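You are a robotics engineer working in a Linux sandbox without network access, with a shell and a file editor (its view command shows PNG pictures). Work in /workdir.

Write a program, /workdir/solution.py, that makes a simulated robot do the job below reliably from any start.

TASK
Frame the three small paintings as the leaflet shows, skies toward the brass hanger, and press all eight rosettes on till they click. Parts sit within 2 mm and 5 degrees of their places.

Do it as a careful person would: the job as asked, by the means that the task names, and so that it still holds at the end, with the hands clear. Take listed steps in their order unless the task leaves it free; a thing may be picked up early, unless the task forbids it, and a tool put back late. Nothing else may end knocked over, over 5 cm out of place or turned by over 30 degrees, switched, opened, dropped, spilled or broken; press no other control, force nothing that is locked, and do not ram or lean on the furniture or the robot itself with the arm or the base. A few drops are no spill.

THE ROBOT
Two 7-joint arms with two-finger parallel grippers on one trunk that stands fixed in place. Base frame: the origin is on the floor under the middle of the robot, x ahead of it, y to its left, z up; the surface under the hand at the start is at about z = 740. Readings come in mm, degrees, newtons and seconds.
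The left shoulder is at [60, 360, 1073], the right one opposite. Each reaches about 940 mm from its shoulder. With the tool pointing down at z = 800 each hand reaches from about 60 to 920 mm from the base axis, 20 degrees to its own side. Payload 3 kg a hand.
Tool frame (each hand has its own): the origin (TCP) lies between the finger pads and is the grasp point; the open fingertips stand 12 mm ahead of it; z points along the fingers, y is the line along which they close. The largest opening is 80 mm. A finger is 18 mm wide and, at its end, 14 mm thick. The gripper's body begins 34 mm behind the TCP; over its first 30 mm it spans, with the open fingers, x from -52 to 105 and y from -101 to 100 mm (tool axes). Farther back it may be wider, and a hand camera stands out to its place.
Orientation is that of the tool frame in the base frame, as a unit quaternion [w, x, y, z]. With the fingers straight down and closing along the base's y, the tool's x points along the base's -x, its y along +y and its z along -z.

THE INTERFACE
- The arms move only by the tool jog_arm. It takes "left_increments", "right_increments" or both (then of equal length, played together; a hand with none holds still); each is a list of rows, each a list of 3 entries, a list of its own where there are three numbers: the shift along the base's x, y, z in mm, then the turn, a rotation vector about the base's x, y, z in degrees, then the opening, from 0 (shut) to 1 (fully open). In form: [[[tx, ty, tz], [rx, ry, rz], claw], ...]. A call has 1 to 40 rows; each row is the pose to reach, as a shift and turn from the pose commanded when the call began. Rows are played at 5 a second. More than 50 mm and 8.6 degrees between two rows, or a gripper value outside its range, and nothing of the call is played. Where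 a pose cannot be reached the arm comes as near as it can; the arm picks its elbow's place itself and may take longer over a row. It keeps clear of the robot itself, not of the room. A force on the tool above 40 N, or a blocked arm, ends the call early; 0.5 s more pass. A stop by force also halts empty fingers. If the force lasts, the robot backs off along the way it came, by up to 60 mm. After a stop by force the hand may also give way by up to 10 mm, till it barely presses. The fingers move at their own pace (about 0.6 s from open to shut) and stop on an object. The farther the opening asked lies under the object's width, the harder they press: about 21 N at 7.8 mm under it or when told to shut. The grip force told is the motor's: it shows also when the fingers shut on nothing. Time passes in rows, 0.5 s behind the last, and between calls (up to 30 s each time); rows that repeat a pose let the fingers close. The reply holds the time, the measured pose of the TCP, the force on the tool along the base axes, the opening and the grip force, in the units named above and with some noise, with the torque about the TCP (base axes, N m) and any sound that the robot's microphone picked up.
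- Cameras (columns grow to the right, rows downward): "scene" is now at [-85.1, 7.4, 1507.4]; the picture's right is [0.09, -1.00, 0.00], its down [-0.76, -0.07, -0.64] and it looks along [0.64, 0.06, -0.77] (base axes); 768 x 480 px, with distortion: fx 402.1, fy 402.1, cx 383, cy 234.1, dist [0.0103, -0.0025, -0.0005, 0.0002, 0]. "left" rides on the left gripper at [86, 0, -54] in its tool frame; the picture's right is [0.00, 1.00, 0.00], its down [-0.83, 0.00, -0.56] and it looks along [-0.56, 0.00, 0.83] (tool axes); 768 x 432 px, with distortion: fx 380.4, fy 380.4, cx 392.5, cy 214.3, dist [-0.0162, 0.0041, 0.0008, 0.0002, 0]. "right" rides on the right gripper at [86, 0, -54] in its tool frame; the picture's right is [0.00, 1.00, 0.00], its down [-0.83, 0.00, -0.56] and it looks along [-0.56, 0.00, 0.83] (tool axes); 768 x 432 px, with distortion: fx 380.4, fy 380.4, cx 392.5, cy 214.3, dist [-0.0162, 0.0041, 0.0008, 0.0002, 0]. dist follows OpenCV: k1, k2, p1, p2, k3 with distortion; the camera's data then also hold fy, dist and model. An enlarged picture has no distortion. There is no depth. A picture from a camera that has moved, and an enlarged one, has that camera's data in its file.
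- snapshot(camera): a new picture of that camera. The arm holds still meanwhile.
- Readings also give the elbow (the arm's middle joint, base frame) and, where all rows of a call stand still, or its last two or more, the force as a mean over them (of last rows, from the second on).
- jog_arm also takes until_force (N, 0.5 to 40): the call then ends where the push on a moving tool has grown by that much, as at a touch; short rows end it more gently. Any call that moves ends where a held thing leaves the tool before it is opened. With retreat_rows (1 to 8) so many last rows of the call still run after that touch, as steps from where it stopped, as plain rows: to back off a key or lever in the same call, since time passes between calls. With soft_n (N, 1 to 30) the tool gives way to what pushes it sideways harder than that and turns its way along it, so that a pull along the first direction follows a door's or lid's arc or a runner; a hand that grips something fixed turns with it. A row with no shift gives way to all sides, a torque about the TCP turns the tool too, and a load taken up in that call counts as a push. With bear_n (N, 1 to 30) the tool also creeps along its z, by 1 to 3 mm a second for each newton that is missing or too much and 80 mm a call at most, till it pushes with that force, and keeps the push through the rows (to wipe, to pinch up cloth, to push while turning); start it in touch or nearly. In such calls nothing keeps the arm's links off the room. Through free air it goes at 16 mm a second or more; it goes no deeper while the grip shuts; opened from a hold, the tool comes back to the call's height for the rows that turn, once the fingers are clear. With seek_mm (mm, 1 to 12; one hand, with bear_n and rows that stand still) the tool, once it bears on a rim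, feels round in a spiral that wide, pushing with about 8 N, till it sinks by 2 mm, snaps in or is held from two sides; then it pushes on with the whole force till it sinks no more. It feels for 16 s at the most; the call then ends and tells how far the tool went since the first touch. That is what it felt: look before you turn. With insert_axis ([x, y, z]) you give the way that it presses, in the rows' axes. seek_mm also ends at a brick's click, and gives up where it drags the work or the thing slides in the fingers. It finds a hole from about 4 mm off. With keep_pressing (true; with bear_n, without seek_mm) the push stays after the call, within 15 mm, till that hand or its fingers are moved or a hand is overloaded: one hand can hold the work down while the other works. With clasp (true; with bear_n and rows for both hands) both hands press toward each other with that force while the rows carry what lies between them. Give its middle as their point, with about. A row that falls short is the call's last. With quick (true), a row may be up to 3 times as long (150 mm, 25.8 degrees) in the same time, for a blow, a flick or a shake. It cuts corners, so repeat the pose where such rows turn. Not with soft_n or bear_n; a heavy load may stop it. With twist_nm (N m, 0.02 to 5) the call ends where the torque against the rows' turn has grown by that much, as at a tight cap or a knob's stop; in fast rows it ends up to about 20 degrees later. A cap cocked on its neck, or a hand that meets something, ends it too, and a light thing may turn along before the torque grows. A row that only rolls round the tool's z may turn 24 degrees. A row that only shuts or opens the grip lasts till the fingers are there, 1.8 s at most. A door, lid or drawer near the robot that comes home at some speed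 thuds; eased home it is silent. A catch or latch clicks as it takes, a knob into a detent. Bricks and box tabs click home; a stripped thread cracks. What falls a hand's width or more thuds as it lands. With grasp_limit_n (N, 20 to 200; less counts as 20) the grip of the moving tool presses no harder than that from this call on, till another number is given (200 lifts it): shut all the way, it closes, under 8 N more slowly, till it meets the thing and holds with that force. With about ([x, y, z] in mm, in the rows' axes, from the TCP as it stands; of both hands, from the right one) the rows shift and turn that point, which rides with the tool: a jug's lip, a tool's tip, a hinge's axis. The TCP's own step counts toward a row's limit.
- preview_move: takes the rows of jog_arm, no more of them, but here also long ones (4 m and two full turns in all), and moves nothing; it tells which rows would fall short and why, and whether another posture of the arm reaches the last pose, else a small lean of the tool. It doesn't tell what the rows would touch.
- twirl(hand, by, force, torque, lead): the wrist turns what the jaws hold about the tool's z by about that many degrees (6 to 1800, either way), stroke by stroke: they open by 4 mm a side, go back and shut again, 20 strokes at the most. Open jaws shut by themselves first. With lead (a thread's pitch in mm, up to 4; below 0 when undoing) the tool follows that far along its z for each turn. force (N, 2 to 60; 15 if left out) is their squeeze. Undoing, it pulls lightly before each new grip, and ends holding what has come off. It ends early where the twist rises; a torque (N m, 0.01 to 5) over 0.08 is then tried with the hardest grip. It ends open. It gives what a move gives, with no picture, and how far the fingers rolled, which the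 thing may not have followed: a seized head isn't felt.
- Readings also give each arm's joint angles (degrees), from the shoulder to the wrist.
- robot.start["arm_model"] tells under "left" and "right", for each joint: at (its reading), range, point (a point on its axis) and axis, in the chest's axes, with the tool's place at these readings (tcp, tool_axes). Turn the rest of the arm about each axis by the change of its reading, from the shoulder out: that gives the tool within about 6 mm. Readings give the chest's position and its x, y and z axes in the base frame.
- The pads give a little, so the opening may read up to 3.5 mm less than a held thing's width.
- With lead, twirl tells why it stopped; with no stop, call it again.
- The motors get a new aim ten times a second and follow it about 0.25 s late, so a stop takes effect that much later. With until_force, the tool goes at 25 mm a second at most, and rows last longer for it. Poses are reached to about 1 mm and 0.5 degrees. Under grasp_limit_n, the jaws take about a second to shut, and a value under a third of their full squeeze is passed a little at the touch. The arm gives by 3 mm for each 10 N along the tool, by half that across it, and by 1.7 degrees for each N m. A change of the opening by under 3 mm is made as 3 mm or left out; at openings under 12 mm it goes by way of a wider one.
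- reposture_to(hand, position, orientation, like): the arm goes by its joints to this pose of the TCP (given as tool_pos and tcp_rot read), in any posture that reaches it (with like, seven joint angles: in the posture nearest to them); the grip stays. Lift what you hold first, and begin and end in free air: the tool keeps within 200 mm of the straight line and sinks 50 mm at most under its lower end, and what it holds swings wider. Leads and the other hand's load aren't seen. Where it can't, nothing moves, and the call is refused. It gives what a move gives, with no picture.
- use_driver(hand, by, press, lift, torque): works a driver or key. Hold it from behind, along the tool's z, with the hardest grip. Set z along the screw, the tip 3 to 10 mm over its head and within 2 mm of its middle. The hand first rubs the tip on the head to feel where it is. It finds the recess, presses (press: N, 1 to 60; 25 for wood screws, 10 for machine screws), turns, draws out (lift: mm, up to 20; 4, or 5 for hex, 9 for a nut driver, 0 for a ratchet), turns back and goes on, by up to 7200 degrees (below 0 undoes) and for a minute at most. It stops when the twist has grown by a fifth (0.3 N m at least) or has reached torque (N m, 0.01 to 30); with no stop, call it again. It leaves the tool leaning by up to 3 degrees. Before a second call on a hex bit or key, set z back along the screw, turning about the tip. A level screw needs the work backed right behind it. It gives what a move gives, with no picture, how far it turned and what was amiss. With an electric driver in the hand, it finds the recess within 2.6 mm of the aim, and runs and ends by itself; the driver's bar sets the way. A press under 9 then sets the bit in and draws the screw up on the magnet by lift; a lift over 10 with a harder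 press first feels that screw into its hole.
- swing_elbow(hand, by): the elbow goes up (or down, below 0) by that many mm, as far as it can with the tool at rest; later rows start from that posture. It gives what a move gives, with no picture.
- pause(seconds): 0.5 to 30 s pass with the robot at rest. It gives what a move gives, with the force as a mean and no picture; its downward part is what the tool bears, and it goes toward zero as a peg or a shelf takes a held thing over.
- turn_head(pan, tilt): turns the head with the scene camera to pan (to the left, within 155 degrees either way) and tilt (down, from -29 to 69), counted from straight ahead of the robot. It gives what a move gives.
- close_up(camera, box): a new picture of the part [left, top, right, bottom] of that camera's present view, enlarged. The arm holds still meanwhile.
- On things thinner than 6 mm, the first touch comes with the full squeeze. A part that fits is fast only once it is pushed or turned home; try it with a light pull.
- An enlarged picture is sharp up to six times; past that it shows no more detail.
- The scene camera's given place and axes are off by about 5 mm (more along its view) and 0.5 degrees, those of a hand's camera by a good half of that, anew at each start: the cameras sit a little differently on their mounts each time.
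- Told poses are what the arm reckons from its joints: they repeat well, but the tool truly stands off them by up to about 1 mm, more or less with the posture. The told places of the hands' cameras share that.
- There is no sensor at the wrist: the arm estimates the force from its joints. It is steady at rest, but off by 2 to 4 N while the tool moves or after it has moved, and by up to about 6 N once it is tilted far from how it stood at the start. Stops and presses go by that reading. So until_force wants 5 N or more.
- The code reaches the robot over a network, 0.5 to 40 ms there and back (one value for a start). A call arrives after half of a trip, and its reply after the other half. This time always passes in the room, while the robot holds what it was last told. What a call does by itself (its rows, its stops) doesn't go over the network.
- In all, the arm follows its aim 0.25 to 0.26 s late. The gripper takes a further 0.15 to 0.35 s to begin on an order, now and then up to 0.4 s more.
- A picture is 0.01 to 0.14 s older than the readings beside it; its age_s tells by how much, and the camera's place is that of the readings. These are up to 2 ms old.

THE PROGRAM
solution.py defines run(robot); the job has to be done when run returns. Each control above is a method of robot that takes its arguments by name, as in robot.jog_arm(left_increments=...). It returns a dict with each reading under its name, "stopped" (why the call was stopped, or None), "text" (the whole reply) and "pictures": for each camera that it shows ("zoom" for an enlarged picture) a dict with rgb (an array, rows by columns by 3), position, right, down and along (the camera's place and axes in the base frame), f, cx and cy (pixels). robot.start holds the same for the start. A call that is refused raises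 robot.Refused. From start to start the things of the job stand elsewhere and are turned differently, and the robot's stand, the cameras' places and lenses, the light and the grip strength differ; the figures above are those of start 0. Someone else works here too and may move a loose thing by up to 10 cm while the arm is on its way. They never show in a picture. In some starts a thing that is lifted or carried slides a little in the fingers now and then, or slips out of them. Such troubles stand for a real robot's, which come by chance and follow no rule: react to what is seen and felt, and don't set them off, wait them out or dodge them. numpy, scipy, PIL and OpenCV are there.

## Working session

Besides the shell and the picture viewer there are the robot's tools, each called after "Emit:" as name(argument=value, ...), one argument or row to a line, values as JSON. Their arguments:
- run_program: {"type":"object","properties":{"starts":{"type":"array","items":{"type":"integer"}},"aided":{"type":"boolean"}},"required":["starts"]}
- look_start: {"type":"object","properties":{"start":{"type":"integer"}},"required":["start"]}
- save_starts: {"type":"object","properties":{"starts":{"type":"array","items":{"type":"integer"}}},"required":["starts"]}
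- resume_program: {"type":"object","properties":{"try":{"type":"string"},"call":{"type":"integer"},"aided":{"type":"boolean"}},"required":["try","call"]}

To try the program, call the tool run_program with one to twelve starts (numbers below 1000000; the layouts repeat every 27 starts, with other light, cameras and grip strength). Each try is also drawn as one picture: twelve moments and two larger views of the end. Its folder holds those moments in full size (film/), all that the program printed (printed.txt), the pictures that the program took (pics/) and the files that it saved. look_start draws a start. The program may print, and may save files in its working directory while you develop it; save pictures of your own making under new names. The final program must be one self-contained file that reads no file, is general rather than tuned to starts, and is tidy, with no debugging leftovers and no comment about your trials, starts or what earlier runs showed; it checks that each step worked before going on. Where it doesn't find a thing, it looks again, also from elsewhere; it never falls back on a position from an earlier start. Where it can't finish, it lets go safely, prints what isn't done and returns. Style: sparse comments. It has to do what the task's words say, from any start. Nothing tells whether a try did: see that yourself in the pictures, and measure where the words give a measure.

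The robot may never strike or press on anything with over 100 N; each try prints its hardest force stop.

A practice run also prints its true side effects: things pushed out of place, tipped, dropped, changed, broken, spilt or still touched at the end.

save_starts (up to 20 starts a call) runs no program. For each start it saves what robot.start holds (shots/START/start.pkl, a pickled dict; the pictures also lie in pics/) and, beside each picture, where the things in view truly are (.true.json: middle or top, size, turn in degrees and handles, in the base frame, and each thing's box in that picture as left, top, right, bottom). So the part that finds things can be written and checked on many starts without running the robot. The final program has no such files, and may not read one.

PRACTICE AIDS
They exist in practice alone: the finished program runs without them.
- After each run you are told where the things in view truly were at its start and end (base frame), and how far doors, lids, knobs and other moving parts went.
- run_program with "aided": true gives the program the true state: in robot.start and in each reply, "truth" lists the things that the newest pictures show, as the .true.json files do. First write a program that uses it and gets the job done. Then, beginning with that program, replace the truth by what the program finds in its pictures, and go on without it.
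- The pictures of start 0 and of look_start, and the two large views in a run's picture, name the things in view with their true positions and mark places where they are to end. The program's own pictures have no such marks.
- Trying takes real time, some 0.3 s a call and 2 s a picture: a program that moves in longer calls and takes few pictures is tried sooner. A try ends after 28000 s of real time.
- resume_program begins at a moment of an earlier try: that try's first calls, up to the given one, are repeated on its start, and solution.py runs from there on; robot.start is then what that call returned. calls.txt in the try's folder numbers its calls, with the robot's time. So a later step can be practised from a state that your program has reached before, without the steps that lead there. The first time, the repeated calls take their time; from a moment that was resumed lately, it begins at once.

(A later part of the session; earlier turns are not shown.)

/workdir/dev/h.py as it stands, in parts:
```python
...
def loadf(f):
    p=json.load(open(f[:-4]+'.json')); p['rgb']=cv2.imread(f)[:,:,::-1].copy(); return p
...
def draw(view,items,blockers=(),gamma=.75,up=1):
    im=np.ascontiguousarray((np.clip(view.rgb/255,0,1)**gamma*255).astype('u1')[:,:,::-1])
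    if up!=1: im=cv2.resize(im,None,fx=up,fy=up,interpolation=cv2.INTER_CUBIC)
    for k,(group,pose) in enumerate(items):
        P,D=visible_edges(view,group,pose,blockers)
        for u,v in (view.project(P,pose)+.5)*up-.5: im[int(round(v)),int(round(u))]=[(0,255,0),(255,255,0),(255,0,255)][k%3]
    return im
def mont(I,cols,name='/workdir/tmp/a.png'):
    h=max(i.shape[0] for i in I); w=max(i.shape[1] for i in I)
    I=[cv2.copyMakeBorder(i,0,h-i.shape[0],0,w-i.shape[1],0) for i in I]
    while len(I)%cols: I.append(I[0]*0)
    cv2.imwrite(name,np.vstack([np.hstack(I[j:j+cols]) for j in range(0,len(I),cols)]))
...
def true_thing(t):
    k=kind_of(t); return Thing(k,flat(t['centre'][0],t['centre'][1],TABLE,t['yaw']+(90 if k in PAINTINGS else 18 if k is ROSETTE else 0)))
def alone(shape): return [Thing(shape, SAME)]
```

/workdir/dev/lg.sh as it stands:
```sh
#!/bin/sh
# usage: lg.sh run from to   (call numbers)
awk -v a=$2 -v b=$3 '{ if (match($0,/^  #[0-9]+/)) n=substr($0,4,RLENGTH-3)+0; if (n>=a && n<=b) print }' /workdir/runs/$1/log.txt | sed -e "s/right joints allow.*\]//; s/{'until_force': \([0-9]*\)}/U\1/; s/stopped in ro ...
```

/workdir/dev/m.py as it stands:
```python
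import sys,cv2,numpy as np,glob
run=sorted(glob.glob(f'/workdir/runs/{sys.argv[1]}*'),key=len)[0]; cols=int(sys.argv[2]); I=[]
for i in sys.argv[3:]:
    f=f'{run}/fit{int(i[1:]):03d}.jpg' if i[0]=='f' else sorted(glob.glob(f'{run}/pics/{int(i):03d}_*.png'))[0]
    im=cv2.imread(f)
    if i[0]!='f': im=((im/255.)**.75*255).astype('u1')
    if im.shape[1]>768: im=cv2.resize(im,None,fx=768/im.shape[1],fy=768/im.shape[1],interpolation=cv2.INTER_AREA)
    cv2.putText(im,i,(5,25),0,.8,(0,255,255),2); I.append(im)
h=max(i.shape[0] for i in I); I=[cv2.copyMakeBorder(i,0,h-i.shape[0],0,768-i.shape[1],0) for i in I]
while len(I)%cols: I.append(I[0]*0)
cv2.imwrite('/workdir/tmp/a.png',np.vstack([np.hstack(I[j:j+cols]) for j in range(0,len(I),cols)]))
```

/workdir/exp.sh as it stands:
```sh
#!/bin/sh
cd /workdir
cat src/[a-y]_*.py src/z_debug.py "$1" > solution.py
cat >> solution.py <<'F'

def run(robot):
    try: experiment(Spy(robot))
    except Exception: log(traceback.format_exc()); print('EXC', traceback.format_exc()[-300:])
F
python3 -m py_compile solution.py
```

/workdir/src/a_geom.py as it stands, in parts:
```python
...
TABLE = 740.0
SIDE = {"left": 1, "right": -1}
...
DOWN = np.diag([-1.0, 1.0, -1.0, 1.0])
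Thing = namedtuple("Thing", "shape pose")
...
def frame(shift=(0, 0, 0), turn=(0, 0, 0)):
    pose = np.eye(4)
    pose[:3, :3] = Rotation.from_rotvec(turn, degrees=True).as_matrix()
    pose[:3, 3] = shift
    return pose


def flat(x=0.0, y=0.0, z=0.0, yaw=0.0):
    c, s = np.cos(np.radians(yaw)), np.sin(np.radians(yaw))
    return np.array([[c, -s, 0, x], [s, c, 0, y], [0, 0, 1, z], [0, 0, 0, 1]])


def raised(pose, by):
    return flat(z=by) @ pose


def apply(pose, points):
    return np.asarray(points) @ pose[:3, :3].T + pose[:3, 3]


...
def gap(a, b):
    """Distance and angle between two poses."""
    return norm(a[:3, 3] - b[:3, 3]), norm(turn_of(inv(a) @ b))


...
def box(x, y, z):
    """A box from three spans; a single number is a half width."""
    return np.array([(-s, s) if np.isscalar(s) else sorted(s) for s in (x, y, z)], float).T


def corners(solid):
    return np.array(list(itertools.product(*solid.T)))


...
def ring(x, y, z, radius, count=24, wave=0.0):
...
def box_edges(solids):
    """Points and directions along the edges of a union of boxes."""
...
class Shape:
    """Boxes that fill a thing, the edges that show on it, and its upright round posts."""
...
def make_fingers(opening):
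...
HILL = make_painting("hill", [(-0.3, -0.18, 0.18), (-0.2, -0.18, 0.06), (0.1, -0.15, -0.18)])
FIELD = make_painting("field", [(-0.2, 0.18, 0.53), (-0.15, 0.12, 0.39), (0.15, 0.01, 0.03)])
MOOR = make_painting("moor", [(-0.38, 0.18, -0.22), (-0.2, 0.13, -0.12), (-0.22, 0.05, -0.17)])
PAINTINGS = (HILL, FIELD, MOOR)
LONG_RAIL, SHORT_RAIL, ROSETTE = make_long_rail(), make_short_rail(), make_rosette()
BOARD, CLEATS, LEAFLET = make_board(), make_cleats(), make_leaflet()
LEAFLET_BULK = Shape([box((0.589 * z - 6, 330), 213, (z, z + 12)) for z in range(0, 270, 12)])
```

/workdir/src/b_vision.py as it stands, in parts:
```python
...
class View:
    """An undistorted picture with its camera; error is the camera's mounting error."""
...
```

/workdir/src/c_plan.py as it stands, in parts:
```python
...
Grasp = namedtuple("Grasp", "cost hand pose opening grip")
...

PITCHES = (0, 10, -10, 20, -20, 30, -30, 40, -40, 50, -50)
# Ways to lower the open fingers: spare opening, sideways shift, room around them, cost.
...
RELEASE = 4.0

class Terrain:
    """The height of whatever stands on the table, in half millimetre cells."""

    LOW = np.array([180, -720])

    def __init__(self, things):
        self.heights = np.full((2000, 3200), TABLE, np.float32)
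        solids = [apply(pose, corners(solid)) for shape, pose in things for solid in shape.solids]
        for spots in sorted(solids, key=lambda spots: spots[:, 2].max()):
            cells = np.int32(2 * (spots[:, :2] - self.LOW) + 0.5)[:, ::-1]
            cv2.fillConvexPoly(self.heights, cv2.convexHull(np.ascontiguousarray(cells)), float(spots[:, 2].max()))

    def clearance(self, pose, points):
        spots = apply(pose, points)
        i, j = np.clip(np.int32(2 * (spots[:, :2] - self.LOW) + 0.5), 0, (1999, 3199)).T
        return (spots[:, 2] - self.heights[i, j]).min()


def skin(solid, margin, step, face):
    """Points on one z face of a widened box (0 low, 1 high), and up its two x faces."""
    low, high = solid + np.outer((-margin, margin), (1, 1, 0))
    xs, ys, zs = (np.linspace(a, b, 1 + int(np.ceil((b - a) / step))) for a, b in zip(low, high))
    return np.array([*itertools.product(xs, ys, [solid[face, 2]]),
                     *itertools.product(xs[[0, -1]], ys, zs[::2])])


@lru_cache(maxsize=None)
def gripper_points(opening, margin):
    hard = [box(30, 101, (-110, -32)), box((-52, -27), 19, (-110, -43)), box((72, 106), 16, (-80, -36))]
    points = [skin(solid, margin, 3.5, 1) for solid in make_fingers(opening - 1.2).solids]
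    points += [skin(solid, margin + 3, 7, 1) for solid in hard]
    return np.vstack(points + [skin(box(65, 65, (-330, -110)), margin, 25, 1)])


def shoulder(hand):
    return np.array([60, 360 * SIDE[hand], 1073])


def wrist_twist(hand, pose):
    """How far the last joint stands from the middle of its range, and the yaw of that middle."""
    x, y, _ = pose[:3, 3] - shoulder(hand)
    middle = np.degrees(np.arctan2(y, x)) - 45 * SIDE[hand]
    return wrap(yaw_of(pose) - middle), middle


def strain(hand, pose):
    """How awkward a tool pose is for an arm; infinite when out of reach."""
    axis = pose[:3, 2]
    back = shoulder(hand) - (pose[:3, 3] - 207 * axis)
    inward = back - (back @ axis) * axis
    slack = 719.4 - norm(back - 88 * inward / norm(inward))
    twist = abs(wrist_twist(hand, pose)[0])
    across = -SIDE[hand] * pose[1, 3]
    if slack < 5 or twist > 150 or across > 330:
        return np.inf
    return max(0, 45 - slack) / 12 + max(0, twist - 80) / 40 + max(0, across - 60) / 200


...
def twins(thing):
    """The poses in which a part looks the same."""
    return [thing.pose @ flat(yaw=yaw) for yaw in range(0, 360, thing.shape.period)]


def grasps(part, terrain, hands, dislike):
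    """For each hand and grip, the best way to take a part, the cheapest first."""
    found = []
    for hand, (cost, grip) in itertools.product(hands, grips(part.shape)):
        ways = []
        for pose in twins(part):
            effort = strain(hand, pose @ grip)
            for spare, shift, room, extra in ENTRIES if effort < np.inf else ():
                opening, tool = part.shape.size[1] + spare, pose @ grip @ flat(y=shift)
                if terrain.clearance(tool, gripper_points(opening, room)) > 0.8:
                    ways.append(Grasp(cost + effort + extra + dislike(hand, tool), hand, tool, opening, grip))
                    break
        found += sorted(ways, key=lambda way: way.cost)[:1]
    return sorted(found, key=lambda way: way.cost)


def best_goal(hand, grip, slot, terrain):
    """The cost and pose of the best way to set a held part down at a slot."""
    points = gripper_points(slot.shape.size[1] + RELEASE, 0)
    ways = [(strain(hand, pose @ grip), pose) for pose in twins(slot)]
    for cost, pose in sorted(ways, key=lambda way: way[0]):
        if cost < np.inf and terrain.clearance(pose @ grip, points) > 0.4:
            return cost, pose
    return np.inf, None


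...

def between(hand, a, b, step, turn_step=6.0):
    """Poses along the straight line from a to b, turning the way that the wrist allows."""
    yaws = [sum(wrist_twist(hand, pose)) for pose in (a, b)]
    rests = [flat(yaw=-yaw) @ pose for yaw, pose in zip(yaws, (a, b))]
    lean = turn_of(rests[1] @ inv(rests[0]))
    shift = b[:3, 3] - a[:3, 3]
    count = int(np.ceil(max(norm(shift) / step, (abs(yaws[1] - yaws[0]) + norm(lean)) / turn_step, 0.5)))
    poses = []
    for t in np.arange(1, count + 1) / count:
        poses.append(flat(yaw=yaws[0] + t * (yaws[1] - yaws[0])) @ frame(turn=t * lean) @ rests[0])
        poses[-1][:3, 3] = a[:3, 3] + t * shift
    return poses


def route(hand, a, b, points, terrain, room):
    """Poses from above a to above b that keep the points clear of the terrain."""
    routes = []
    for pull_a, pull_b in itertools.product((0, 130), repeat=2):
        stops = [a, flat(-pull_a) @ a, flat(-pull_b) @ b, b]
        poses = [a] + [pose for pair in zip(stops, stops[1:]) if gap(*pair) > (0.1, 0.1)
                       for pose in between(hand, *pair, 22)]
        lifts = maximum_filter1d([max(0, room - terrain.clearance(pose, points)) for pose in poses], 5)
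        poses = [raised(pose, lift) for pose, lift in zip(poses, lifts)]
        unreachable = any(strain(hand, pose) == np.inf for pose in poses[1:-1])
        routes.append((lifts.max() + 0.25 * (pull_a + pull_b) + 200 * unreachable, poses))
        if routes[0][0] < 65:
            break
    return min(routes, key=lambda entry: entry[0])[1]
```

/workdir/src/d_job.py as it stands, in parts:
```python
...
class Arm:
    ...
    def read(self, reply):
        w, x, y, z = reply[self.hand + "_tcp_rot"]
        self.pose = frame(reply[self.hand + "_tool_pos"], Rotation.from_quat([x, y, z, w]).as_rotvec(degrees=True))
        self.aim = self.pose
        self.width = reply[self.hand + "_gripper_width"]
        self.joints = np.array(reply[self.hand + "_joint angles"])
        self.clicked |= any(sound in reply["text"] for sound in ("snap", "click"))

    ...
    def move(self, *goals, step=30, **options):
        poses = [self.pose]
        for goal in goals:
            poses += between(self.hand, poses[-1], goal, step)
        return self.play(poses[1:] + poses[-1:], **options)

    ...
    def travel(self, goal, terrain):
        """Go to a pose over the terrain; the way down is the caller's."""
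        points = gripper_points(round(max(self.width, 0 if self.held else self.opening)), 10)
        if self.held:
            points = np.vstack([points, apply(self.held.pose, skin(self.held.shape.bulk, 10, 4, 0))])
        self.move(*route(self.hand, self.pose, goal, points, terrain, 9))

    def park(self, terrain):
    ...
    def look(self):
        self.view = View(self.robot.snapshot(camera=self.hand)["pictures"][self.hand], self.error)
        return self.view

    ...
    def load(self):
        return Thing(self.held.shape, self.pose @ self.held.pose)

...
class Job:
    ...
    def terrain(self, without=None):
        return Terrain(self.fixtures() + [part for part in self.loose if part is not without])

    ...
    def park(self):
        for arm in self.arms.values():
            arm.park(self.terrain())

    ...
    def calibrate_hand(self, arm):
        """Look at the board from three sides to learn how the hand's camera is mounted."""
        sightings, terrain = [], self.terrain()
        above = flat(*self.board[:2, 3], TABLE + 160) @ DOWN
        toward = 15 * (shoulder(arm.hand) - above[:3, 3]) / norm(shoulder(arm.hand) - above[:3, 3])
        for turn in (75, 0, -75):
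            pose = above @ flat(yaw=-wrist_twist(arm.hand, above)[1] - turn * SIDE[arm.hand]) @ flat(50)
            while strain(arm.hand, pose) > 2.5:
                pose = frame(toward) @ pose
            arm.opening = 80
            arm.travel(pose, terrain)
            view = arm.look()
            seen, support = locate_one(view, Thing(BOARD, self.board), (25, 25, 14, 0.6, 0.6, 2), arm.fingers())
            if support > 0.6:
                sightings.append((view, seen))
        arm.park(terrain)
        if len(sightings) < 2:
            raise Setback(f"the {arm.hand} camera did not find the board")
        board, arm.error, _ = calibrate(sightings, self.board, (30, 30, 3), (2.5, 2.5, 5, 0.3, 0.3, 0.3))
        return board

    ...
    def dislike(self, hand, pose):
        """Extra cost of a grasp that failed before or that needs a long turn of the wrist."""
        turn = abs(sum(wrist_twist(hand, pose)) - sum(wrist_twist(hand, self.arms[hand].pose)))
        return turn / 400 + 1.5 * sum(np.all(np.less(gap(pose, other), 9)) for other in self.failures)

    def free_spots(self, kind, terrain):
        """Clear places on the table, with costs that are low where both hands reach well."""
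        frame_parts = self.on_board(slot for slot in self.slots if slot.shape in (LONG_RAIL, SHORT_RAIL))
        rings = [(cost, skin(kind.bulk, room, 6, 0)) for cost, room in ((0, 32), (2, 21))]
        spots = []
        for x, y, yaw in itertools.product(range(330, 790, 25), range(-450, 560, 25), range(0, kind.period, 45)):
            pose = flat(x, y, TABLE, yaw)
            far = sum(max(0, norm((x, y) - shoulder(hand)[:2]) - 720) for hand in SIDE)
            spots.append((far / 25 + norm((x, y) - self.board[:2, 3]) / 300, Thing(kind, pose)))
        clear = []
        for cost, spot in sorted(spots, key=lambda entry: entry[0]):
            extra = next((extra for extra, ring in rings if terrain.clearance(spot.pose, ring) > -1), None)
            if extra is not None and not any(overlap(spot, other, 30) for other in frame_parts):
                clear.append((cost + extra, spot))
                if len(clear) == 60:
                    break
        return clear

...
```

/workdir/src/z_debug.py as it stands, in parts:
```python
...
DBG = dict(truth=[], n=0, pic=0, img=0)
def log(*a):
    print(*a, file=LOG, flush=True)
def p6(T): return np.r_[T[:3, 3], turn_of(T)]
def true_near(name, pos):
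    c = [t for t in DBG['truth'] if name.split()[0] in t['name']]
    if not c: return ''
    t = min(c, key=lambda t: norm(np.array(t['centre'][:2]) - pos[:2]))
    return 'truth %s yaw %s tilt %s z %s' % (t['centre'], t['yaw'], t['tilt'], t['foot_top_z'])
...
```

```bash
cd /workdir; python3 - <<'E'
p='src/c_plan.py'; s=open(p).read()
def rep(a,b):
    global s
    assert s.count(a)==1,(a,s.count(a)); s=s.replace(a,b)
i=s.index('class Terrain'); j=s.index('def shoulder')
s=s[:i]+'''class Terrain:
    """The height of whatever stands on the table, in half millimetre cells."""

    LOW = np.array([180, -720])

    def __init__(self, things):
        solids = [apply(pose, corners(solid)) for shape, pose in things for solid in shape.solids]
        self.blocks = [(cv2.convexHull(self.cells(spots)), float(spots[:, 2].max())) for spots in solids]
        self.maps = {}

    def cells(self, spots):
        return np.int32(2 * (spots[:, :2] - self.LOW) + 0.5).clip(0, (1999, 3199))

    def heights(self, room):
        """The height map with every thing widened by some room."""
        if room not in self.maps:
            self.maps[room] = heights = np.full((3200, 2000), TABLE, np.float32)
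            for outline, top in sorted(self.blocks, key=lambda block: block[1]):
                cv2.fillConvexPoly(heights, outline, top)
                cv2.polylines(heights, [outline], True, top, max(1, int(4 * room)))
        return self.maps[room]

    def clearance(self, pose, points, room=0):
        spots = apply(pose, points)
        x, y = self.cells(spots).T
        return (spots[:, 2] - self.heights(room)[y, x]).min()


def skin(solid, step, face):
    """Points on one z face of a box (0 low, 1 high), and up its two x faces."""
    xs, ys, zs = (np.linspace(a, b, 1 + int(np.ceil((b - a) / step))) for a, b in solid.T)
    return np.array([*itertools.product(xs, ys, [solid[face, 2]]),
                     *itertools.product(xs[[0, -1]], ys, zs[::2])])


@lru_cache(maxsize=None)
def gripper_points(opening):
    body = [box(33, 104, (-110, -32)), box((-55, -27), 22, (-110, -43)), box((69, 109), 19, (-80, -34))]
    points = [skin(solid, 3.5, 1) for solid in make_fingers(opening - 1.2).solids]
    return np.vstack(points + [skin(solid, 7, 1) for solid in body] + [skin(box(65, 65, (-330, -110)), 25, 1)])


'''+s[j:]
rep('''def wrist_twist(hand, pose):''','''def inward(hand, pose):
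    """The level direction from a pose toward the hand's shoulder."""
    way = (shoulder(hand) - pose[:3, 3]) * (1, 1, 0)
    return way / norm(way)


def wrist_twist(hand, pose):''')
rep('''    inward = back - (back @ axis) * axis
    slack = 719.4 - norm(back - 88 * inward / norm(inward))''','''    aside = back - (back @ axis) * axis
    slack = 719.4 - norm(back - 88 * aside / norm(aside))''')
rep("PITCHES = (0, 10, -10, 20, -20, 30, -30, 40, -40, 50, -50)","PITCHES = (0, 10, -10, 18, -18, 25, -25, 33, -33, 40, -40, 47, -47)")
rep("terrain.clearance(tool, gripper_points(opening, room)) > 0.8","terrain.clearance(tool, gripper_points(opening), room) > 0.8")
rep("gripper_points(slot.shape.size[1] + RELEASE, 0)","gripper_points(slot.shape.size[1] + RELEASE)")
rep('''    return [thing.pose @ flat(yaw=yaw) for yaw in range(0, 360, thing.shape.period)]''',
'''    return [thing.pose @ flat(yaw=yaw) for yaw in range(0, 360, 18 if thing.shape is ROSETTE else thing.shape.period)]''')
rep('''def between(hand, a, b,''','''def plan_drag(part, terrain, hands, dislike):
    """A way to draw a part nearer with the shut fingertips on its top: a Grasp and the shift."""
    kind, tips = part.shape, corners(box(9, 14, (11, 12)))
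    ways = []
    for hand, spot, bearing, lean, spin in itertools.product(
            hands, kind.spots, (0, 25, -25), range(0, 41, 8), range(-135, 136, 15)):
        back = apply(flat(yaw=bearing), inward(hand, part.pose))
        turn = frame(turn=lean * np.cross((0, 0, 1), back)) @ flat(yaw=wrist_twist(hand, part.pose)[1] + spin) @ DOWN
        touch = apply(part.pose, (spot, 0, kind.size[2])) - (6 * back + (0, 0, 3)) * (kind is ROSETTE)
        ends = apply(turn, tips)
        tool = frame(touch - np.average(ends, 0, np.exp(-ends[:, 2]))) @ turn
        ways.append(Grasp(lean / 8 + abs(bearing) / 40 + strain(hand, tool) + dislike(hand, tool), hand, tool, 0, None))
    ways = [way for way in sorted(ways, key=lambda way: way.cost) if way.cost < np.inf]
    for room, way in itertools.product((8, 3), ways):
        if terrain.clearance(way.pose, gripper_points(0), room) > 3:
            for length, bearing in itertools.product((90, 60, 35, 20), (0, 25, -25, 50, -50)):
                shift = apply(flat(yaw=bearing), length * inward(way.hand, way.pose))
                steps = [frame(share * shift) for share in np.linspace(0, 1, 9)[1:]]
                if all(terrain.clearance(step @ way.pose, gripper_points(0), room) > 3
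                       and terrain.clearance(step @ part.pose, skin(kind.bulk, 5, 0), room) > -1 for step in steps):
                    return way, shift
    return None, None


def between(hand, a, b,''')
i=s.index('def route(')
s=s[:i]+'''def route(hand, a, b, points, terrain):
    """Poses from above a to above b that keep the points clear of the terrain."""
    def lift(pose):
        way = min(gap(pose, end)[0] for end in (a, b))
        return max(0, 9 - terrain.clearance(pose, points, 2.5 if way < 50 else 10))

    routes = []
    for pull_a, pull_b in itertools.product((0, 130), repeat=2):
        stops = [a, frame(pull_a * inward(hand, a)) @ a, frame(pull_b * inward(hand, b)) @ b, b]
        poses = [a] + [pose for pair in zip(stops, stops[1:]) if gap(*pair) > (0.1, 0.1)
                       for pose in between(hand, *pair, 22)]
        lifts = maximum_filter1d([lift(pose) for pose in poses], 5)
        poses = [raised(pose, lift) for pose, lift in zip(poses, lifts)]
        unreachable = any(strain(hand, pose) == np.inf for pose in poses[1:-1])
        routes.append((lifts.max() + 0.25 * (pull_a + pull_b) + 200 * unreachable, poses))
        if routes[0][0] < 65:
            break
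    return min(routes, key=lambda entry: entry[0])[1]


'''
open(p,'w').write(s)
p='src/a_geom.py'; s=open(p).read()
rep("box((0.589 * z - 6, 330), 213, (z, z + 12)) for z in range(0, 270, 12)","box((0.589 * z - 5, 330), 212, (z, z + 6)) for z in range(0, 268, 6)")
open(p,'w').write(s)
p='src/d_job.py'; s=open(p).read()
rep("gripper_points(round(max(self.width, 0 if self.held else self.opening)), 10)","gripper_points(round(max(self.width, 0 if self.held else self.opening)))")
rep("skin(self.held.shape.bulk, 10, 4, 0)","skin(self.held.shape.bulk, 4, 0)")
rep("points, terrain, 9))","points, terrain))")
rep('''        rings = [(cost, skin(kind.bulk, room, 6, 0)) for cost, room in ((0, 32), (2, 21))]
''','''        sole = skin(kind.bulk, 10, 0)
''')
rep('''            extra = next((extra for extra, ring in rings if terrain.clearance(spot.pose, ring) > -1), None)
''','''            extra = next((extra for extra, room in ((0, 32), (2, 21)) if terrain.clearance(spot.pose, sole, room) > -1), None)
''')
rep("toward = 15 * (shoulder(arm.hand) - above[:3, 3]) / norm(shoulder(arm.hand) - above[:3, 3])","toward = 15 * inward(arm.hand, above)")
open(p,'w').write(s)
E
cat > exp/e3.py <<'E'
def experiment(robot):
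    lay = pickle.load(open('/workdir/tmp/lay.pkl', 'rb')) if False else LAY
    j = Job(robot); j.park()
    robot.snapshot(camera='scene')
    T = DBG['truth']
    key = min(lay, key=lambda k: min(norm(np.array(t['centre'][:2]) - lay[k][2][0]) for t in T))
    B, L, targets = lay[key]; j.board, j.leaflet = flat(*B), flat(*L)
    def kind_of(n): return HILL if 'hill' in n else FIELD if 'field' in n else MOOR if 'moor' in n else LONG_RAIL if 'long' in n else SHORT_RAIL if 'short' in n else ROSETTE if 'rosette' in n else None
    j.loose = [Thing(k, flat(*t['centre'][:2], TABLE, t['yaw'] + 90 * (k in PAINTINGS))) for t in T for k in [kind_of(t['name'])] if k]
    for xy in targets:
        part = min(j.loose, key=lambda p: norm(p.pose[:2, 3] - xy))
        t0 = time.time(); way, shift = plan_drag(part, j.terrain(part), SIDE, j.dislike)
        log('DRAG', part.shape.name, p6(part.pose), way.hand, way.cost, p6(way.pose @ DOWN), shift, time.time() - t0)
        arm = j.arms[way.hand]; arm.opening = 0
        arm.travel(raised(way.pose, 15), j.terrain())
        arm.move(raised(way.pose, 8))
        arm.look()
        arm.move(raised(way.pose, -5), step=2, until_force=6)
        arm.look()
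        a = arm.pose
        arm.move(raised(a, -2.5), frame(shift / 2 + (0, 0, -2.5)) @ a, step=5, until_force=20)
        arm.look(); log(true_near(part.shape.name, part.pose[:3, 3] + shift / 2))
        arm.move(frame(shift + (0, 0, -2.5)) @ a, step=5, until_force=20)
        arm.lift(25)
        arm.look(); log(true_near(part.shape.name, part.pose[:3, 3] + shift))
        j.park()
LAY = {8: ((660, 30, 740, 0), (866.56, 17.98, 740, 1.84), [(904, -229)]), 13: ((660, 30, 740, 0), (804.97, 41.24, 740, -5.55), [(908, -212)]),
       22: ((710, 30, 740, 0), (927.55, 29.31, 740, .29), [(906, -322), (856, -31)])}
E
./exp.sh exp/e3.py; cd dev; python3 u7.py 0 3 8 13 22
```

```text
0 Hl Mr F>rp25o20 Fl Ll Ll Sl Sl Sl S>lp18o74 Sl Rr Rr Rr Rr Rr Rr Rrp10 9s
3 Fr Mr Hl S>l Ll Ll Sl Sl Slo12 Sl Rr Rr Rr Rr Rlp10 Rrp18 R>rp25 Rl 9s
8 Hro10 Fr Mr S>l R>rp18t7 Ll Ll Sl Sl Sl Sl Rl Rr Rr Rr Rr Rrp10 FAIL the rosette cannot be gripped[array([ 904., -229.])] 10s
13 Fr Mr Hro10 Ll Ll Sl Sl Sl Slp10o24t7 Rl Rr Rr Rr Rr Rrp10 FAIL the rosette cannot be gripped[array([ 908., -212.])] 9s
22 Fro10 Hrp10o20 FAIL the moor painting cannot be gripped[array([ 906., -322.])] Ll Llo15 R>lp10 Sl Sl Slo24 FAIL the short rail cannot be gripped[array([856., -31.])] Rl Rl Rr Rr Rrp10 Rr Rrp18 8s
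```

Emit:
run_program(
  starts=[8,13,22],
  aided=true,
)

```text
start 8: the program ran to its end; ended at 12 s after 5 calls; force stops 0; side effects: none; picture: runs/014_start8/film.png
truly, at the start (base frame, mm): small hill painting middle [629.0, -309.0, 744.0], turned -89.0 degrees; small field painting middle [407.0, -276.0, 744.0], turned 85.0 degrees; small moor painting middle [436.0, 28.0, 744.0], turned 82.0 degrees; long frame rail middle [469.0, 340.0, 749.0], turned 42.0 degrees; long frame rail middle [620.0, 341.0, 749.0], turned -93.0 degrees; short frame rail middle [745.0, 201.0, 749.0], turned 8.0 degrees; short frame rail middle [761.0, 344.0, 749.0], turned 178.0 degrees; short frame rail middle [491.0, 149.0, 749.0], turned 7.0 degrees; short frame rail middle [758.0, 433.0, 749.0], turned 5.0 degrees; brass rosette middle [800.0, -31.0, 747.0], turned -49.0 degrees; brass rosette middle [532.0, -155.0, 747.0], turned -87.0 degrees; brass rosette middle [803.0, -375.0, 747.0], turned -27.0 degrees; brass rosette middle [904.0, -229.0, 747.0], turned -26.0 degrees; brass rosette middle [640.0, -124.0, 747.0], turned 113.0 degrees; brass rosette middle [743.0, -308.0, 747.0], turned -126.0 degrees; brass rosette middle [494.0, -387.0, 747.0], turned 99.0 degrees
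truly, at the end (base frame, mm): small hill painting middle [629.0, -309.0, 744.0], turned -89.0 degrees; small field painting middle [407.0, -276.0, 744.0], turned 85.0 degrees; small moor painting middle [436.0, 28.0, 744.0], turned 82.0 degrees; long frame rail middle [469.0, 340.0, 749.0], turned 42.0 degrees; long frame rail middle [620.0, 341.0, 749.0], turned -93.0 degrees; short frame rail middle [745.0, 201.0, 749.0], turned 8.0 degrees; short frame rail middle [761.0, 344.0, 749.0], turned 178.0 degrees; short frame rail middle [491.0, 149.0, 749.0], turned 7.0 degrees; short frame rail middle [758.0, 433.0, 749.0], turned 5.0 degrees; brass rosette middle [800.0, -31.0, 747.0], turned -49.0 degrees; brass rosette middle [532.0, -155.0, 747.0], turned -87.0 degrees; brass rosette middle [803.0, -375.0, 747.0], turned -27.0 degrees; brass rosette middle [904.0, -229.0, 747.0], turned -26.0 degrees; brass rosette middle [640.0, -124.0, 747.0], turned 113.0 degrees; brass rosette middle [743.0, -308.0, 747.0], turned -126.0 degrees; brass rosette middle [494.0, -387.0, 747.0], turned 99.0 degrees
EXC  ~~~~~~~~~~^^^^^^^^^^^^
  File "solution.py", line 1295, in experiment
    log('DRAG', part.shape.name, p6(part.pose), way.hand, way.cost, p6(way.pose @ DOWN), shift, time.time() - t0)
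                                                ^^^^^^^^
AttributeError: 'NoneType' object has no attribute 'hand'

start 13: the program ran to its end; ended at 13 s after 5 calls; force stops 0; side effects: none; picture: runs/014_start13/film.png
truly, at the start (base frame, mm): small hill painting middle [681.0, -244.0, 744.0], turned 90.0 degrees; small field painting middle [543.0, -458.0, 744.0], turned -45.0 degrees; small moor painting middle [448.0, -84.0, 744.0], turned -67.0 degrees; long frame rail middle [445.0, 287.0, 749.0], turned 80.0 degrees; long frame rail middle [797.0, 460.0, 749.0], turned -162.0 degrees; short frame rail middle [522.0, 83.0, 749.0], turned -95.0 degrees; short frame rail middle [838.0, 299.0, 749.0], turned 2.0 degrees; short frame rail middle [778.0, 362.0, 749.0], turned -2.0 degrees; short frame rail middle [549.0, 293.0, 749.0], turned 66.0 degrees; brass rosette middle [640.0, -386.0, 747.0], turned 142.0 degrees; brass rosette middle [701.0, -343.0, 747.0], turned 1.0 degrees; brass rosette middle [755.0, -341.0, 747.0], turned 153.0 degrees; brass rosette middle [739.0, -176.0, 747.0], turned 12.0 degrees; brass rosette middle [845.0, -306.0, 747.0], turned -27.0 degrees; brass rosette middle [542.0, -35.0, 747.0], turned -2.0 degrees; brass rosette middle [908.0, -212.0, 747.0], turned -97.0 degrees
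truly, at the end (base frame, mm): small hill painting middle [681.0, -244.0, 744.0], turned 90.0 degrees; small field painting middle [543.0, -458.0, 744.0], turned -45.0 degrees; small moor painting middle [448.0, -84.0, 744.0], turned -67.0 degrees; long frame rail middle [445.0, 287.0, 749.0], turned 80.0 degrees; long frame rail middle [797.0, 460.0, 749.0], turned -162.0 degrees; short frame rail middle [522.0, 83.0, 749.0], turned -95.0 degrees; short frame rail middle [838.0, 299.0, 749.0], turned 2.0 degrees; short frame rail middle [778.0, 362.0, 749.0], turned -2.0 degrees; short frame rail middle [549.0, 293.0, 749.0], turned 66.0 degrees; brass rosette middle [640.0, -386.0, 747.0], turned 142.0 degrees; brass rosette middle [701.0, -343.0, 747.0], turned 1.0 degrees; brass rosette middle [755.0, -341.0, 747.0], turned 153.0 degrees; brass rosette middle [739.0, -176.0, 747.0], turned 12.0 degrees; brass rosette middle [845.0, -306.0, 747.0], turned -27.0 degrees; brass rosette middle [542.0, -35.0, 747.0], turned -2.0 degrees; brass rosette middle [908.0, -212.0, 747.0], turned -97.0 degrees
EXC  ~~~~~~~~~~^^^^^^^^^^^^
  File "solution.py", line 1295, in experiment
    log('DRAG', part.shape.name, p6(part.pose), way.hand, way.cost, p6(way.pose @ DOWN), shift, time.time() - t0)
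                                                ^^^^^^^^
AttributeError: 'NoneType' object has no attribute 'hand'

start 22: the program ran to its end; ended at 67 s after 33 calls; force stops 0; side effects: none; picture: runs/014_start22/film.png
truly, at the start (base frame, mm): small hill painting middle [637.0, -333.0, 744.0], turned 89.0 degrees; small field painting middle [496.0, -169.0, 744.0], turned -13.0 degrees; small moor painting middle [906.0, -322.0, 744.0], turned 163.0 degrees; long frame rail middle [486.0, 292.0, 749.0], turned -94.0 degrees; long frame rail middle [607.0, 394.0, 749.0], turned -78.0 degrees; short frame rail middle [856.0, -31.0, 749.0], turned -95.0 degrees; short frame rail middle [762.0, 249.0, 749.0], turned 41.0 degrees; short frame rail middle [702.0, 455.0, 749.0], turned -101.0 degrees; short frame rail middle [811.0, 534.0, 749.0], turned -112.0 degrees; brass rosette middle [616.0, 97.0, 747.0], turned -74.0 degrees; brass rosette middle [710.0, -276.0, 747.0], turned 82.0 degrees; brass rosette middle [566.0, -32.0, 747.0], turned 88.0 degrees; brass rosette middle [437.0, -275.0, 747.0], turned -149.0 degrees; brass rosette middle [742.0, -367.0, 747.0], turned 42.0 degrees; brass rosette middle [869.0, -213.0, 747.0], turned 14.0 degrees; brass rosette middle [661.0, -161.0, 747.0], turned 4.0 degrees
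truly, at the end (base frame, mm): small hill painting middle [637.0, -333.0, 744.0], turned 89.0 degrees; small field painting middle [496.0, -169.0, 744.0], turned -13.0 degrees; small moor painting middle [870.0, -278.0, 745.0], turned 158.0 degrees; long frame rail middle [486.0, 292.0, 749.0], turned -94.0 degrees; long frame rail middle [607.0, 394.0, 749.0], turned -78.0 degrees; short frame rail middle [828.0, -112.0, 749.0], turned -98.0 degrees; short frame rail middle [762.0, 249.0, 749.0], turned 41.0 degrees; short frame rail middle [702.0, 455.0, 749.0], turned -101.0 degrees; short frame rail middle [811.0, 534.0, 749.0], turned -112.0 degrees; brass rosette middle [616.0, 97.0, 747.0], turned -74.0 degrees; brass rosette middle [710.0, -276.0, 747.0], turned 82.0 degrees; brass rosette middle [566.0, -32.0, 747.0], turned 88.0 degrees; brass rosette middle [437.0, -275.0, 747.0], turned -149.0 degrees; brass rosette middle [742.0, -367.0, 747.0], turned 42.0 degrees; brass rosette middle [869.0, -213.0, 747.0], turned 14.0 degrees; brass rosette middle [661.0, -161.0, 747.0], turned 4.0 degrees
```

```bash
cd /workdir; for s in 8 13 22; do dev/lg.sh 014_start$s 3 99 190; echo; done
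```

```text
 #3 jog_ r n2 [0. 0. 0.] -> [507.4, -298.3, 1005.3] w 79.9 F [-0.5, 0.7, 0.1] t 7.6 
 #4 jog_ r n20 [-157.4 -351.7 -5.3] -> [349.8, -650.3, 1000.1] w 79.9 F [0.2, 0.4, 0.1] t 12.1 
Traceback (most recent call last):
 File "solution.py", line 1313, in run
 try: experiment(Spy(robot))
 ~~~~~~~~~~^^^^^^^^^^^^
 File "solution.py", line 1295, in experiment
 log('DRAG', part.shape.name, p6(part.pose), way.hand, way.cost, p6(way.pose @ DOWN), shift, time.time() - t0)
 ^^^^^^^^
AttributeError: 'NoneType' object has no attribute 'hand'


 #3 jog_ r n2 [0. 0. 0.] -> [500.2, -206.4, 1025.1] w 80.1 F [1.4, 0.2, 0.9] t 7.5 
 #4 jog_ r n24 [-150.2 -443.6 -25.1] -> [349.8, -650.5, 999.9] w 80.1 F [0.1, -0.5, 0.4] t 12.8 
Traceback (most recent call last):
 File "solution.py", line 1313, in run
 try: experiment(Spy(robot))
 ~~~~~~~~~~^^^^^^^^^^^^
 File "solution.py", line 1295, in experiment
 log('DRAG', part.shape.name, p6(part.pose), way.hand, way.cost, p6(way.pose @ DOWN), shift, time.time() - t0)
 ^^^^^^^^
AttributeError: 'NoneType' object has no attribute 'hand'


 #3 jog_ r n2 [0. 0. 0.] -> [548.7, -288.1, 990.1] w 80.0 F [0.0, 0.6, -0.1] t 6.8 
 #4 jog_ r n21 [-198.7 -361.9 9.9] -> [349.8, -650.2, 999.8] w 80.0 F [1.2, 0.7, -0.9] t 11.5 
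DRAG moor painting [ 906. -322. 740. -0. -0. -107.] right 4.640338999651222 [ 900.67 -350.53 763.36 0.54 -24. 2.53] [-39.08 45.53 0. ] 0.4235365390777588
 #6 jog_ r n26 [ 444.25 241.67 -178.58] -> [794.3, -407.7, 821.5] w 0.0 F [-0.3, 0.8, -0.3] t 18.3 
 #7 jog_ r n7 [106.37 57.17 -43.14] -> [900.3, -350.7, 777.6] w 0.0 F [0.5, 2.4, -2.0] t 20.2 
 #8 jog_ r n2 [ 0.37 0.17 -6.24] -> [901.4, -350.6, 772.3] w 0.0 F [-1.8, 0.7, -0.5] t 21.1 
 #10 jog_ r n8 [ -0.73 0.07 -13.94] U6 -> [901.1, -350.6, 763.7] w 0.0 F [1.3, -0.9, 1.7] t 23.2 TOUCH
 #12 jog_ r n9 [-19.54 22.76 -2.5 ] U20 -> [882.8, -329.3, 763.7] w 0.0 F [0.6, 0.1, 1.8] t 25.6 
truth [889.0, -300.0, 744.0] yaw 161.0 tilt 0 z [740.0, 749.0]
 #14 jog_ r n8 [-19.54 22.76 0. ] U20 -> [862.4, -305.4, 763.6] w 0.0 F [2.0, 0.4, 2.9] t 27.7 
 #15 jog_ r n2 [ 0.38 -0.33 27.4 ] -> [862.1, -305.1, 788.6] w 0.0 F [0.5, 1.3, 0.8] t 28.6 
truth [870.0, -278.0, 745.0] yaw 158.0 tilt 0 z [740.0, 749.0]
 #17 jog_ r n4 [ 0. 0. 71.4] -> [862.5, -305.7, 859.7] w 0.0 F [-0.4, 2.4, -1.4] t 30.0 
 #18 jog_ r n26 [-441.81 -296.81 120.95] -> [420.5, -601.9, 980.6] w 80.0 F [1.3, 0.7, -2.4] t 36.3 
 #19 jog_ r n5 [-70.5 -48.1 19.4] -> [350.0, -650.3, 999.7] w 80.0 F [2.0, 1.5, -2.8] t 37.8 
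DRAG short rail [856. -31. 740. -0. -0. -95.] right 3.9285231518754666 [ 852.74 -103.4 772.36 4.7 -23.69 22.13] [-33.81 -83.41 0. ] 0.6294441223144531
 #20 jog_ r n26 [ 349.12 379.79 -147.46] -> [699.6, -270.6, 852.7] w 0.0 F [-0.7, 1.3, -1.6] t 45.0 
 #21 jog_ r n12 [153.14 167.2 -65.34] -> [852.3, -102.7, 786.4] w 0.0 F [-0.6, -0.1, -1.2] t 47.9 
 #22 jog_ r n2 [ 0.44 -0.7 -6.04] -> [852.5, -104.5, 781.2] w 0.0 F [-1.6, 0.4, -1.1] t 48.8 
 #24 jog_ r n8 [ 0.24 1.1 -13.84] U6 -> [852.8, -103.2, 772.9] w 0.0 F [-0.9, 3.2, -0.1] t 50.9 TOUCH
 #26 jog_ r n11 [-16.9 -41.7 -2.5] U20 -> [837.0, -143.5, 772.7] w 0.0 F [-0.9, 4.1, 2.4] t 53.6 
truth [841.0, -71.0, 749.0] yaw -95.0 tilt 0 z [740.0, 758.0]
 #28 jog_ r n11 [-16.9 -41.7 0. ] U20 -> [819.6, -185.8, 772.6] w 0.0 F [0.1, 2.8, 3.0] t 56.4 
 #29 jog_ r n2 [ 0.61 0.81 27.2 ] -> [819.8, -185.8, 797.1] w 0.0 F [0.2, 1.8, -2.6] t 57.3 
truth [828.0, -112.0, 749.0] yaw -98.0 tilt 0 z [740.0, 758.0]
 #31 jog_ r n4 [ 0. 0. 62.9] -> [819.9, -185.5, 859.9] w 0.0 F [-1.9, -0.8, -2.4] t 58.6 
 #32 jog_ r n26 [-378.95 -374.6 112.98] -> [440.7, -560.2, 972.6] w 80.0 F [0.4, 1.5, -1.3] t 65.0 
 #33 jog_ r n7 [-90.7 -89.8 27.4] -> [349.6, -649.7, 1000.5] w 80.0 F [1.4, 0.2, -1.4] t 67.0 
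```

```bash
cd /workdir/dev; cat > u12.py <<'E'
from h import *
import pickle
lay=pickle.load(open('/workdir/tmp/lay.pkl','rb'))
def slack(hand,pose):
    axis = pose[:3, 2]
    back = shoulder(hand) - (pose[:3, 3] - 207 * axis)
    inward = back - (back @ axis) * axis
    return 719.4 - norm(back - 88 * inward / norm(inward))
tips=corners(box(9, 14, (11, 12)))
for s,xy in ((8,(904,-229)),(13,(908,-212))):
    B,L,T=lay[s]; parts=[true_thing(t) for t in T]
    part=min(parts,key=lambda p:norm(p.pose[:2,3]-xy)); k=part.shape
    ter=Terrain([Thing(LEAFLET_BULK,L),Thing(BOARD,B),Thing(CLEATS,B)])
    rnd=np.random.default_rng(0); res=[]; hand='right'
    for bearing,lean,spin in rnd.uniform((-70,10,-150),(70,55,150),(30000,3)):
        back = apply(flat(yaw=bearing), inward(hand, part.pose))
        turn = frame(turn=lean * np.cross((0, 0, 1), back)) @ flat(yaw=wrist_twist(hand, part.pose)[1] + spin) @ DOWN
        touch = apply(part.pose, (0, 0, 10.4)) - 6 * back
        ends = apply(turn, tips)
        tool = frame(touch - np.average(ends, 0, np.exp(-ends[:, 2]))) @ turn
        sl=slack(hand,tool)
        if sl<5: continue
        room=-1
        for m in (0,2,4,6,9,12,16):
            if ter.clearance(tool,gripper_points(0),m)>2: room=m
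            else: break
        if room>=0: res.append((min(sl/2,room),sl,room,bearing,lean,spin,wrist_twist(hand,tool)[0]))
    print(s,len(res)); print(np.array(sorted(res)[::-1][:6]))
E
time python3 u12.py; python3 m.py 008_start1 2 $(ls ../runs/008_start1/pics | grep -E 'left.png|right.png' | head -4 | cut -c1-3)
```

```text
8 149
[[ 12.    32.69  12.     2.02  52.4  139.28 138.76]
 [ 12.    32.59  12.    11.4   54.25 148.94 148.26]
 [ 12.    31.64  12.     1.25  54.85 140.32 139.18]
 [ 12.    31.31  12.     4.77  54.76 145.93 144.04]
 [  9.    32.76   9.     2.48  48.1  140.57 139.98]
 [  9.    32.72   9.    -4.31  54.04 131.61 131.4 ]]
13 0
[]
real	0m5.419s
user	0m5.501s
sys	0m0.112s
```

View /workdir/runs/014_start22/film.png

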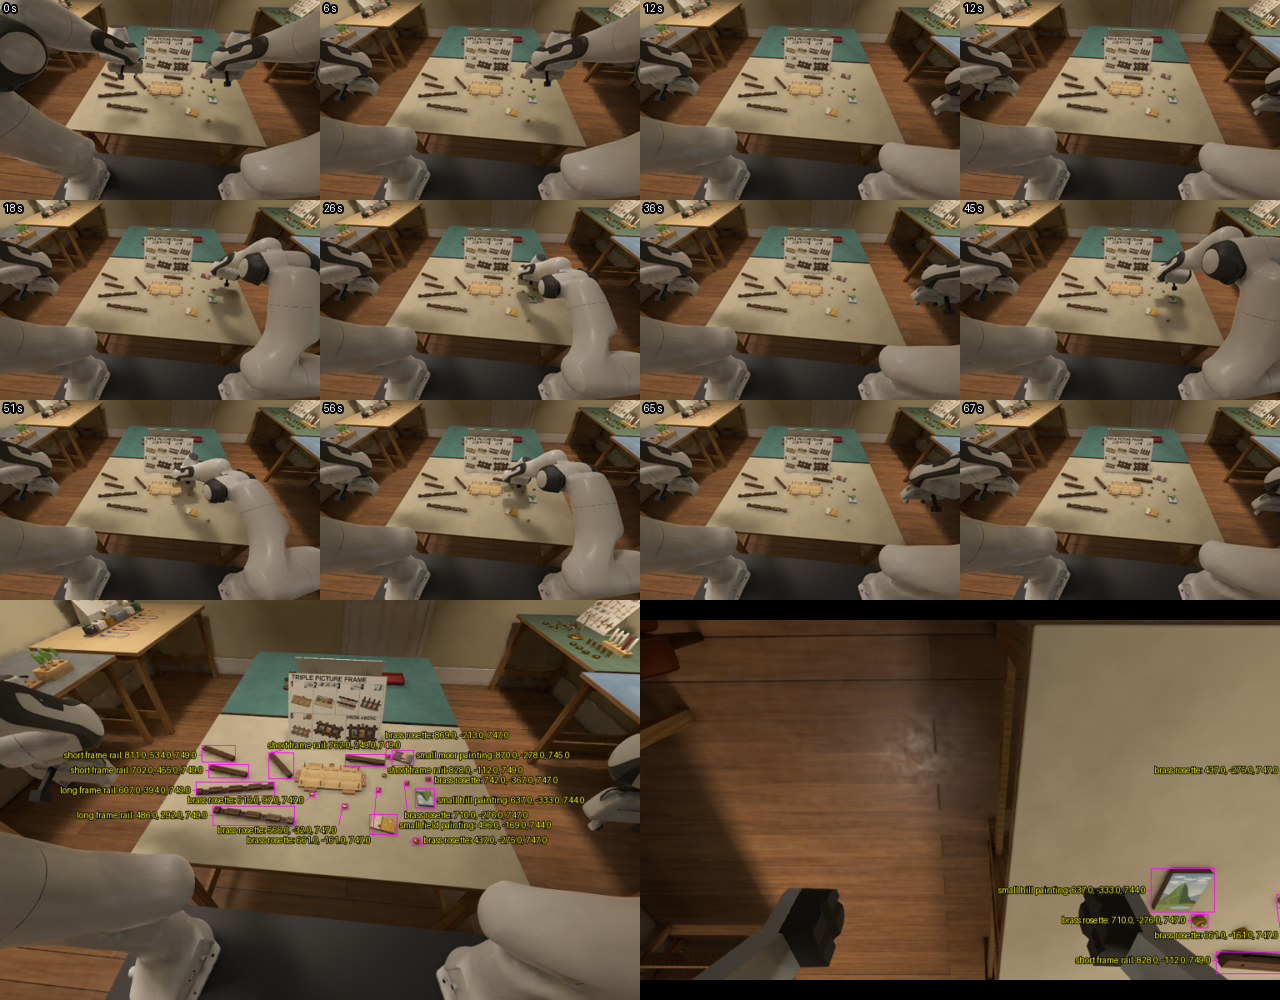

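```bash
cd /workdir; cat > exp/e4.py <<'E'
def experiment(robot):
    L, R = Arm(robot, 'left'), Arm(robot, 'right')
    # leaflet from the side
    R.move(flat(820, -470, 900, 70) @ frame(turn=(0, -35, 0)) @ DOWN)
    R.look()
    R.move(flat(560, -200, 900, 0) @ DOWN)
    log(p6(R.pose))
    L.move(flat(560, 200, 1000, -90) @ frame(turn=(0, -55, 0)) @ DOWN)
    L.look()
    R.move(flat(560, -200, 900, 90) @ DOWN)
    L.look()
    R.move(flat(560, -200, 900, 135) @ DOWN)
    L.look()
E
./exp.sh exp/e4.py
```

```text
(no output)
```

Emit:
resume_program(
  try="014_start13",
  call=4,
  aided=true,
)

```text
start 13: the program ran to its end; ended at 34 s after 9 calls; force stops 0; side effects: none; picture: runs/015_start13/film.png
truly, at the start (base frame, mm): small hill painting middle [681.0, -244.0, 744.0], turned 90.0 degrees; small field painting middle [543.0, -458.0, 744.0], turned -45.0 degrees; small moor painting middle [448.0, -84.0, 744.0], turned -67.0 degrees; long frame rail middle [445.0, 287.0, 749.0], turned 80.0 degrees; long frame rail middle [797.0, 460.0, 749.0], turned -162.0 degrees; short frame rail middle [522.0, 83.0, 749.0], turned -95.0 degrees; short frame rail middle [838.0, 299.0, 749.0], turned 2.0 degrees; short frame rail middle [778.0, 362.0, 749.0], turned -2.0 degrees; short frame rail middle [549.0, 293.0, 749.0], turned 66.0 degrees; brass rosette middle [640.0, -386.0, 747.0], turned 142.0 degrees; brass rosette middle [701.0, -343.0, 747.0], turned 1.0 degrees; brass rosette middle [755.0, -341.0, 747.0], turned 153.0 degrees; brass rosette middle [739.0, -176.0, 747.0], turned 12.0 degrees; brass rosette middle [845.0, -306.0, 747.0], turned -27.0 degrees; brass rosette middle [542.0, -35.0, 747.0], turned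 -2.0 degrees; brass rosette middle [908.0, -212.0, 747.0], turned -97.0 degrees
truly, at the end (base frame, mm): small hill painting middle [681.0, -244.0, 744.0], turned 90.0 degrees; small field painting middle [543.0, -458.0, 744.0], turned -45.0 degrees; small moor painting middle [448.0, -84.0, 744.0], turned -67.0 degrees; long frame rail middle [445.0, 287.0, 749.0], turned 80.0 degrees; long frame rail middle [797.0, 460.0, 749.0], turned -162.0 degrees; short frame rail middle [522.0, 83.0, 749.0], turned -95.0 degrees; short frame rail middle [838.0, 299.0, 749.0], turned 2.0 degrees; short frame rail middle [778.0, 362.0, 749.0], turned -2.0 degrees; short frame rail middle [549.0, 293.0, 749.0], turned 66.0 degrees; brass rosette middle [640.0, -386.0, 747.0], turned 142.0 degrees; brass rosette middle [701.0, -343.0, 747.0], turned 1.0 degrees; brass rosette middle [755.0, -341.0, 747.0], turned 153.0 degrees; brass rosette middle [739.0, -176.0, 747.0], turned 12.0 degrees; brass rosette middle [845.0, -306.0, 747.0], turned -27.0 degrees; brass rosette middle [542.0, -35.0, 747.0], turned -2.0 degrees; brass rosette middle [625.0, -169.0, 747.0], turned 112.0 degrees
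```

```bash
cd /workdir; cat runs/015_start13/log.txt | cut -c1-150; cat > dev/u13.py <<'E'
from h import *
fs=sorted(glob.glob('/workdir/runs/015_start13/pics/*.png'))[-4:]
I=[]
for f,yaw in zip(fs,(None,0,90,135)):
    v=View(loadf(f))
    if yaw is None: im=draw(v,[(alone(LEAFLET),flat(804.97,41.24,740,-5.55))])
    else:
        sol=[box(30, 101, (-110, -34)), box((-52, -27), 19, (-110, -43)), box((72, 106), 16, (-80, -36))]
        sh=Shape(sol,[box_edges(sol)]+[ring(0,0,z,r,60) for z in (-110,-160,-207,-260) for r in (65,)])
        im=draw(v,[(alone(sh),flat(560,-200,900,yaw)@DOWN)])
    I.append(im[::-1,::-1])
mont(I,2)
E
cd dev; python3 u13.py
```

```text
  #1 jog_ r n19 [470.2 180.4 -99.8]  -> [819.9, -469.4, 899.5] w 80.1 F [2.4, -1.3, 1.3] t 17.2 
  #3 jog_ r n19 [-259.9  269.4    0.5]  -> [560.2, -199.5, 900.6] w 80.1 F [1.1, -0.6, -0.3] t 21.6 
[ 560.2  -199.5   900.6     0.18 -179.89   -0.  ]
  #4 jog_ l n26 [ 210.  -449.5    0.1]  -> [559.5, 200.5, 999.9] w 80.1 F [-1.3, 0.8, 2.5] t 27.3 
  #6 jog_ r n17 [-0.2 -0.5 -0.6]  -> [560.4, -200.7, 900.0] w 80.1 F [1.0, -0.9, -0.1] t 31.3 
  #8 jog_ r n9 [-0.4  0.7  0. ]  -> [559.7, -200.2, 899.6] w 80.1 F [0.7, 0.0, -0.1] t 33.7 
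```

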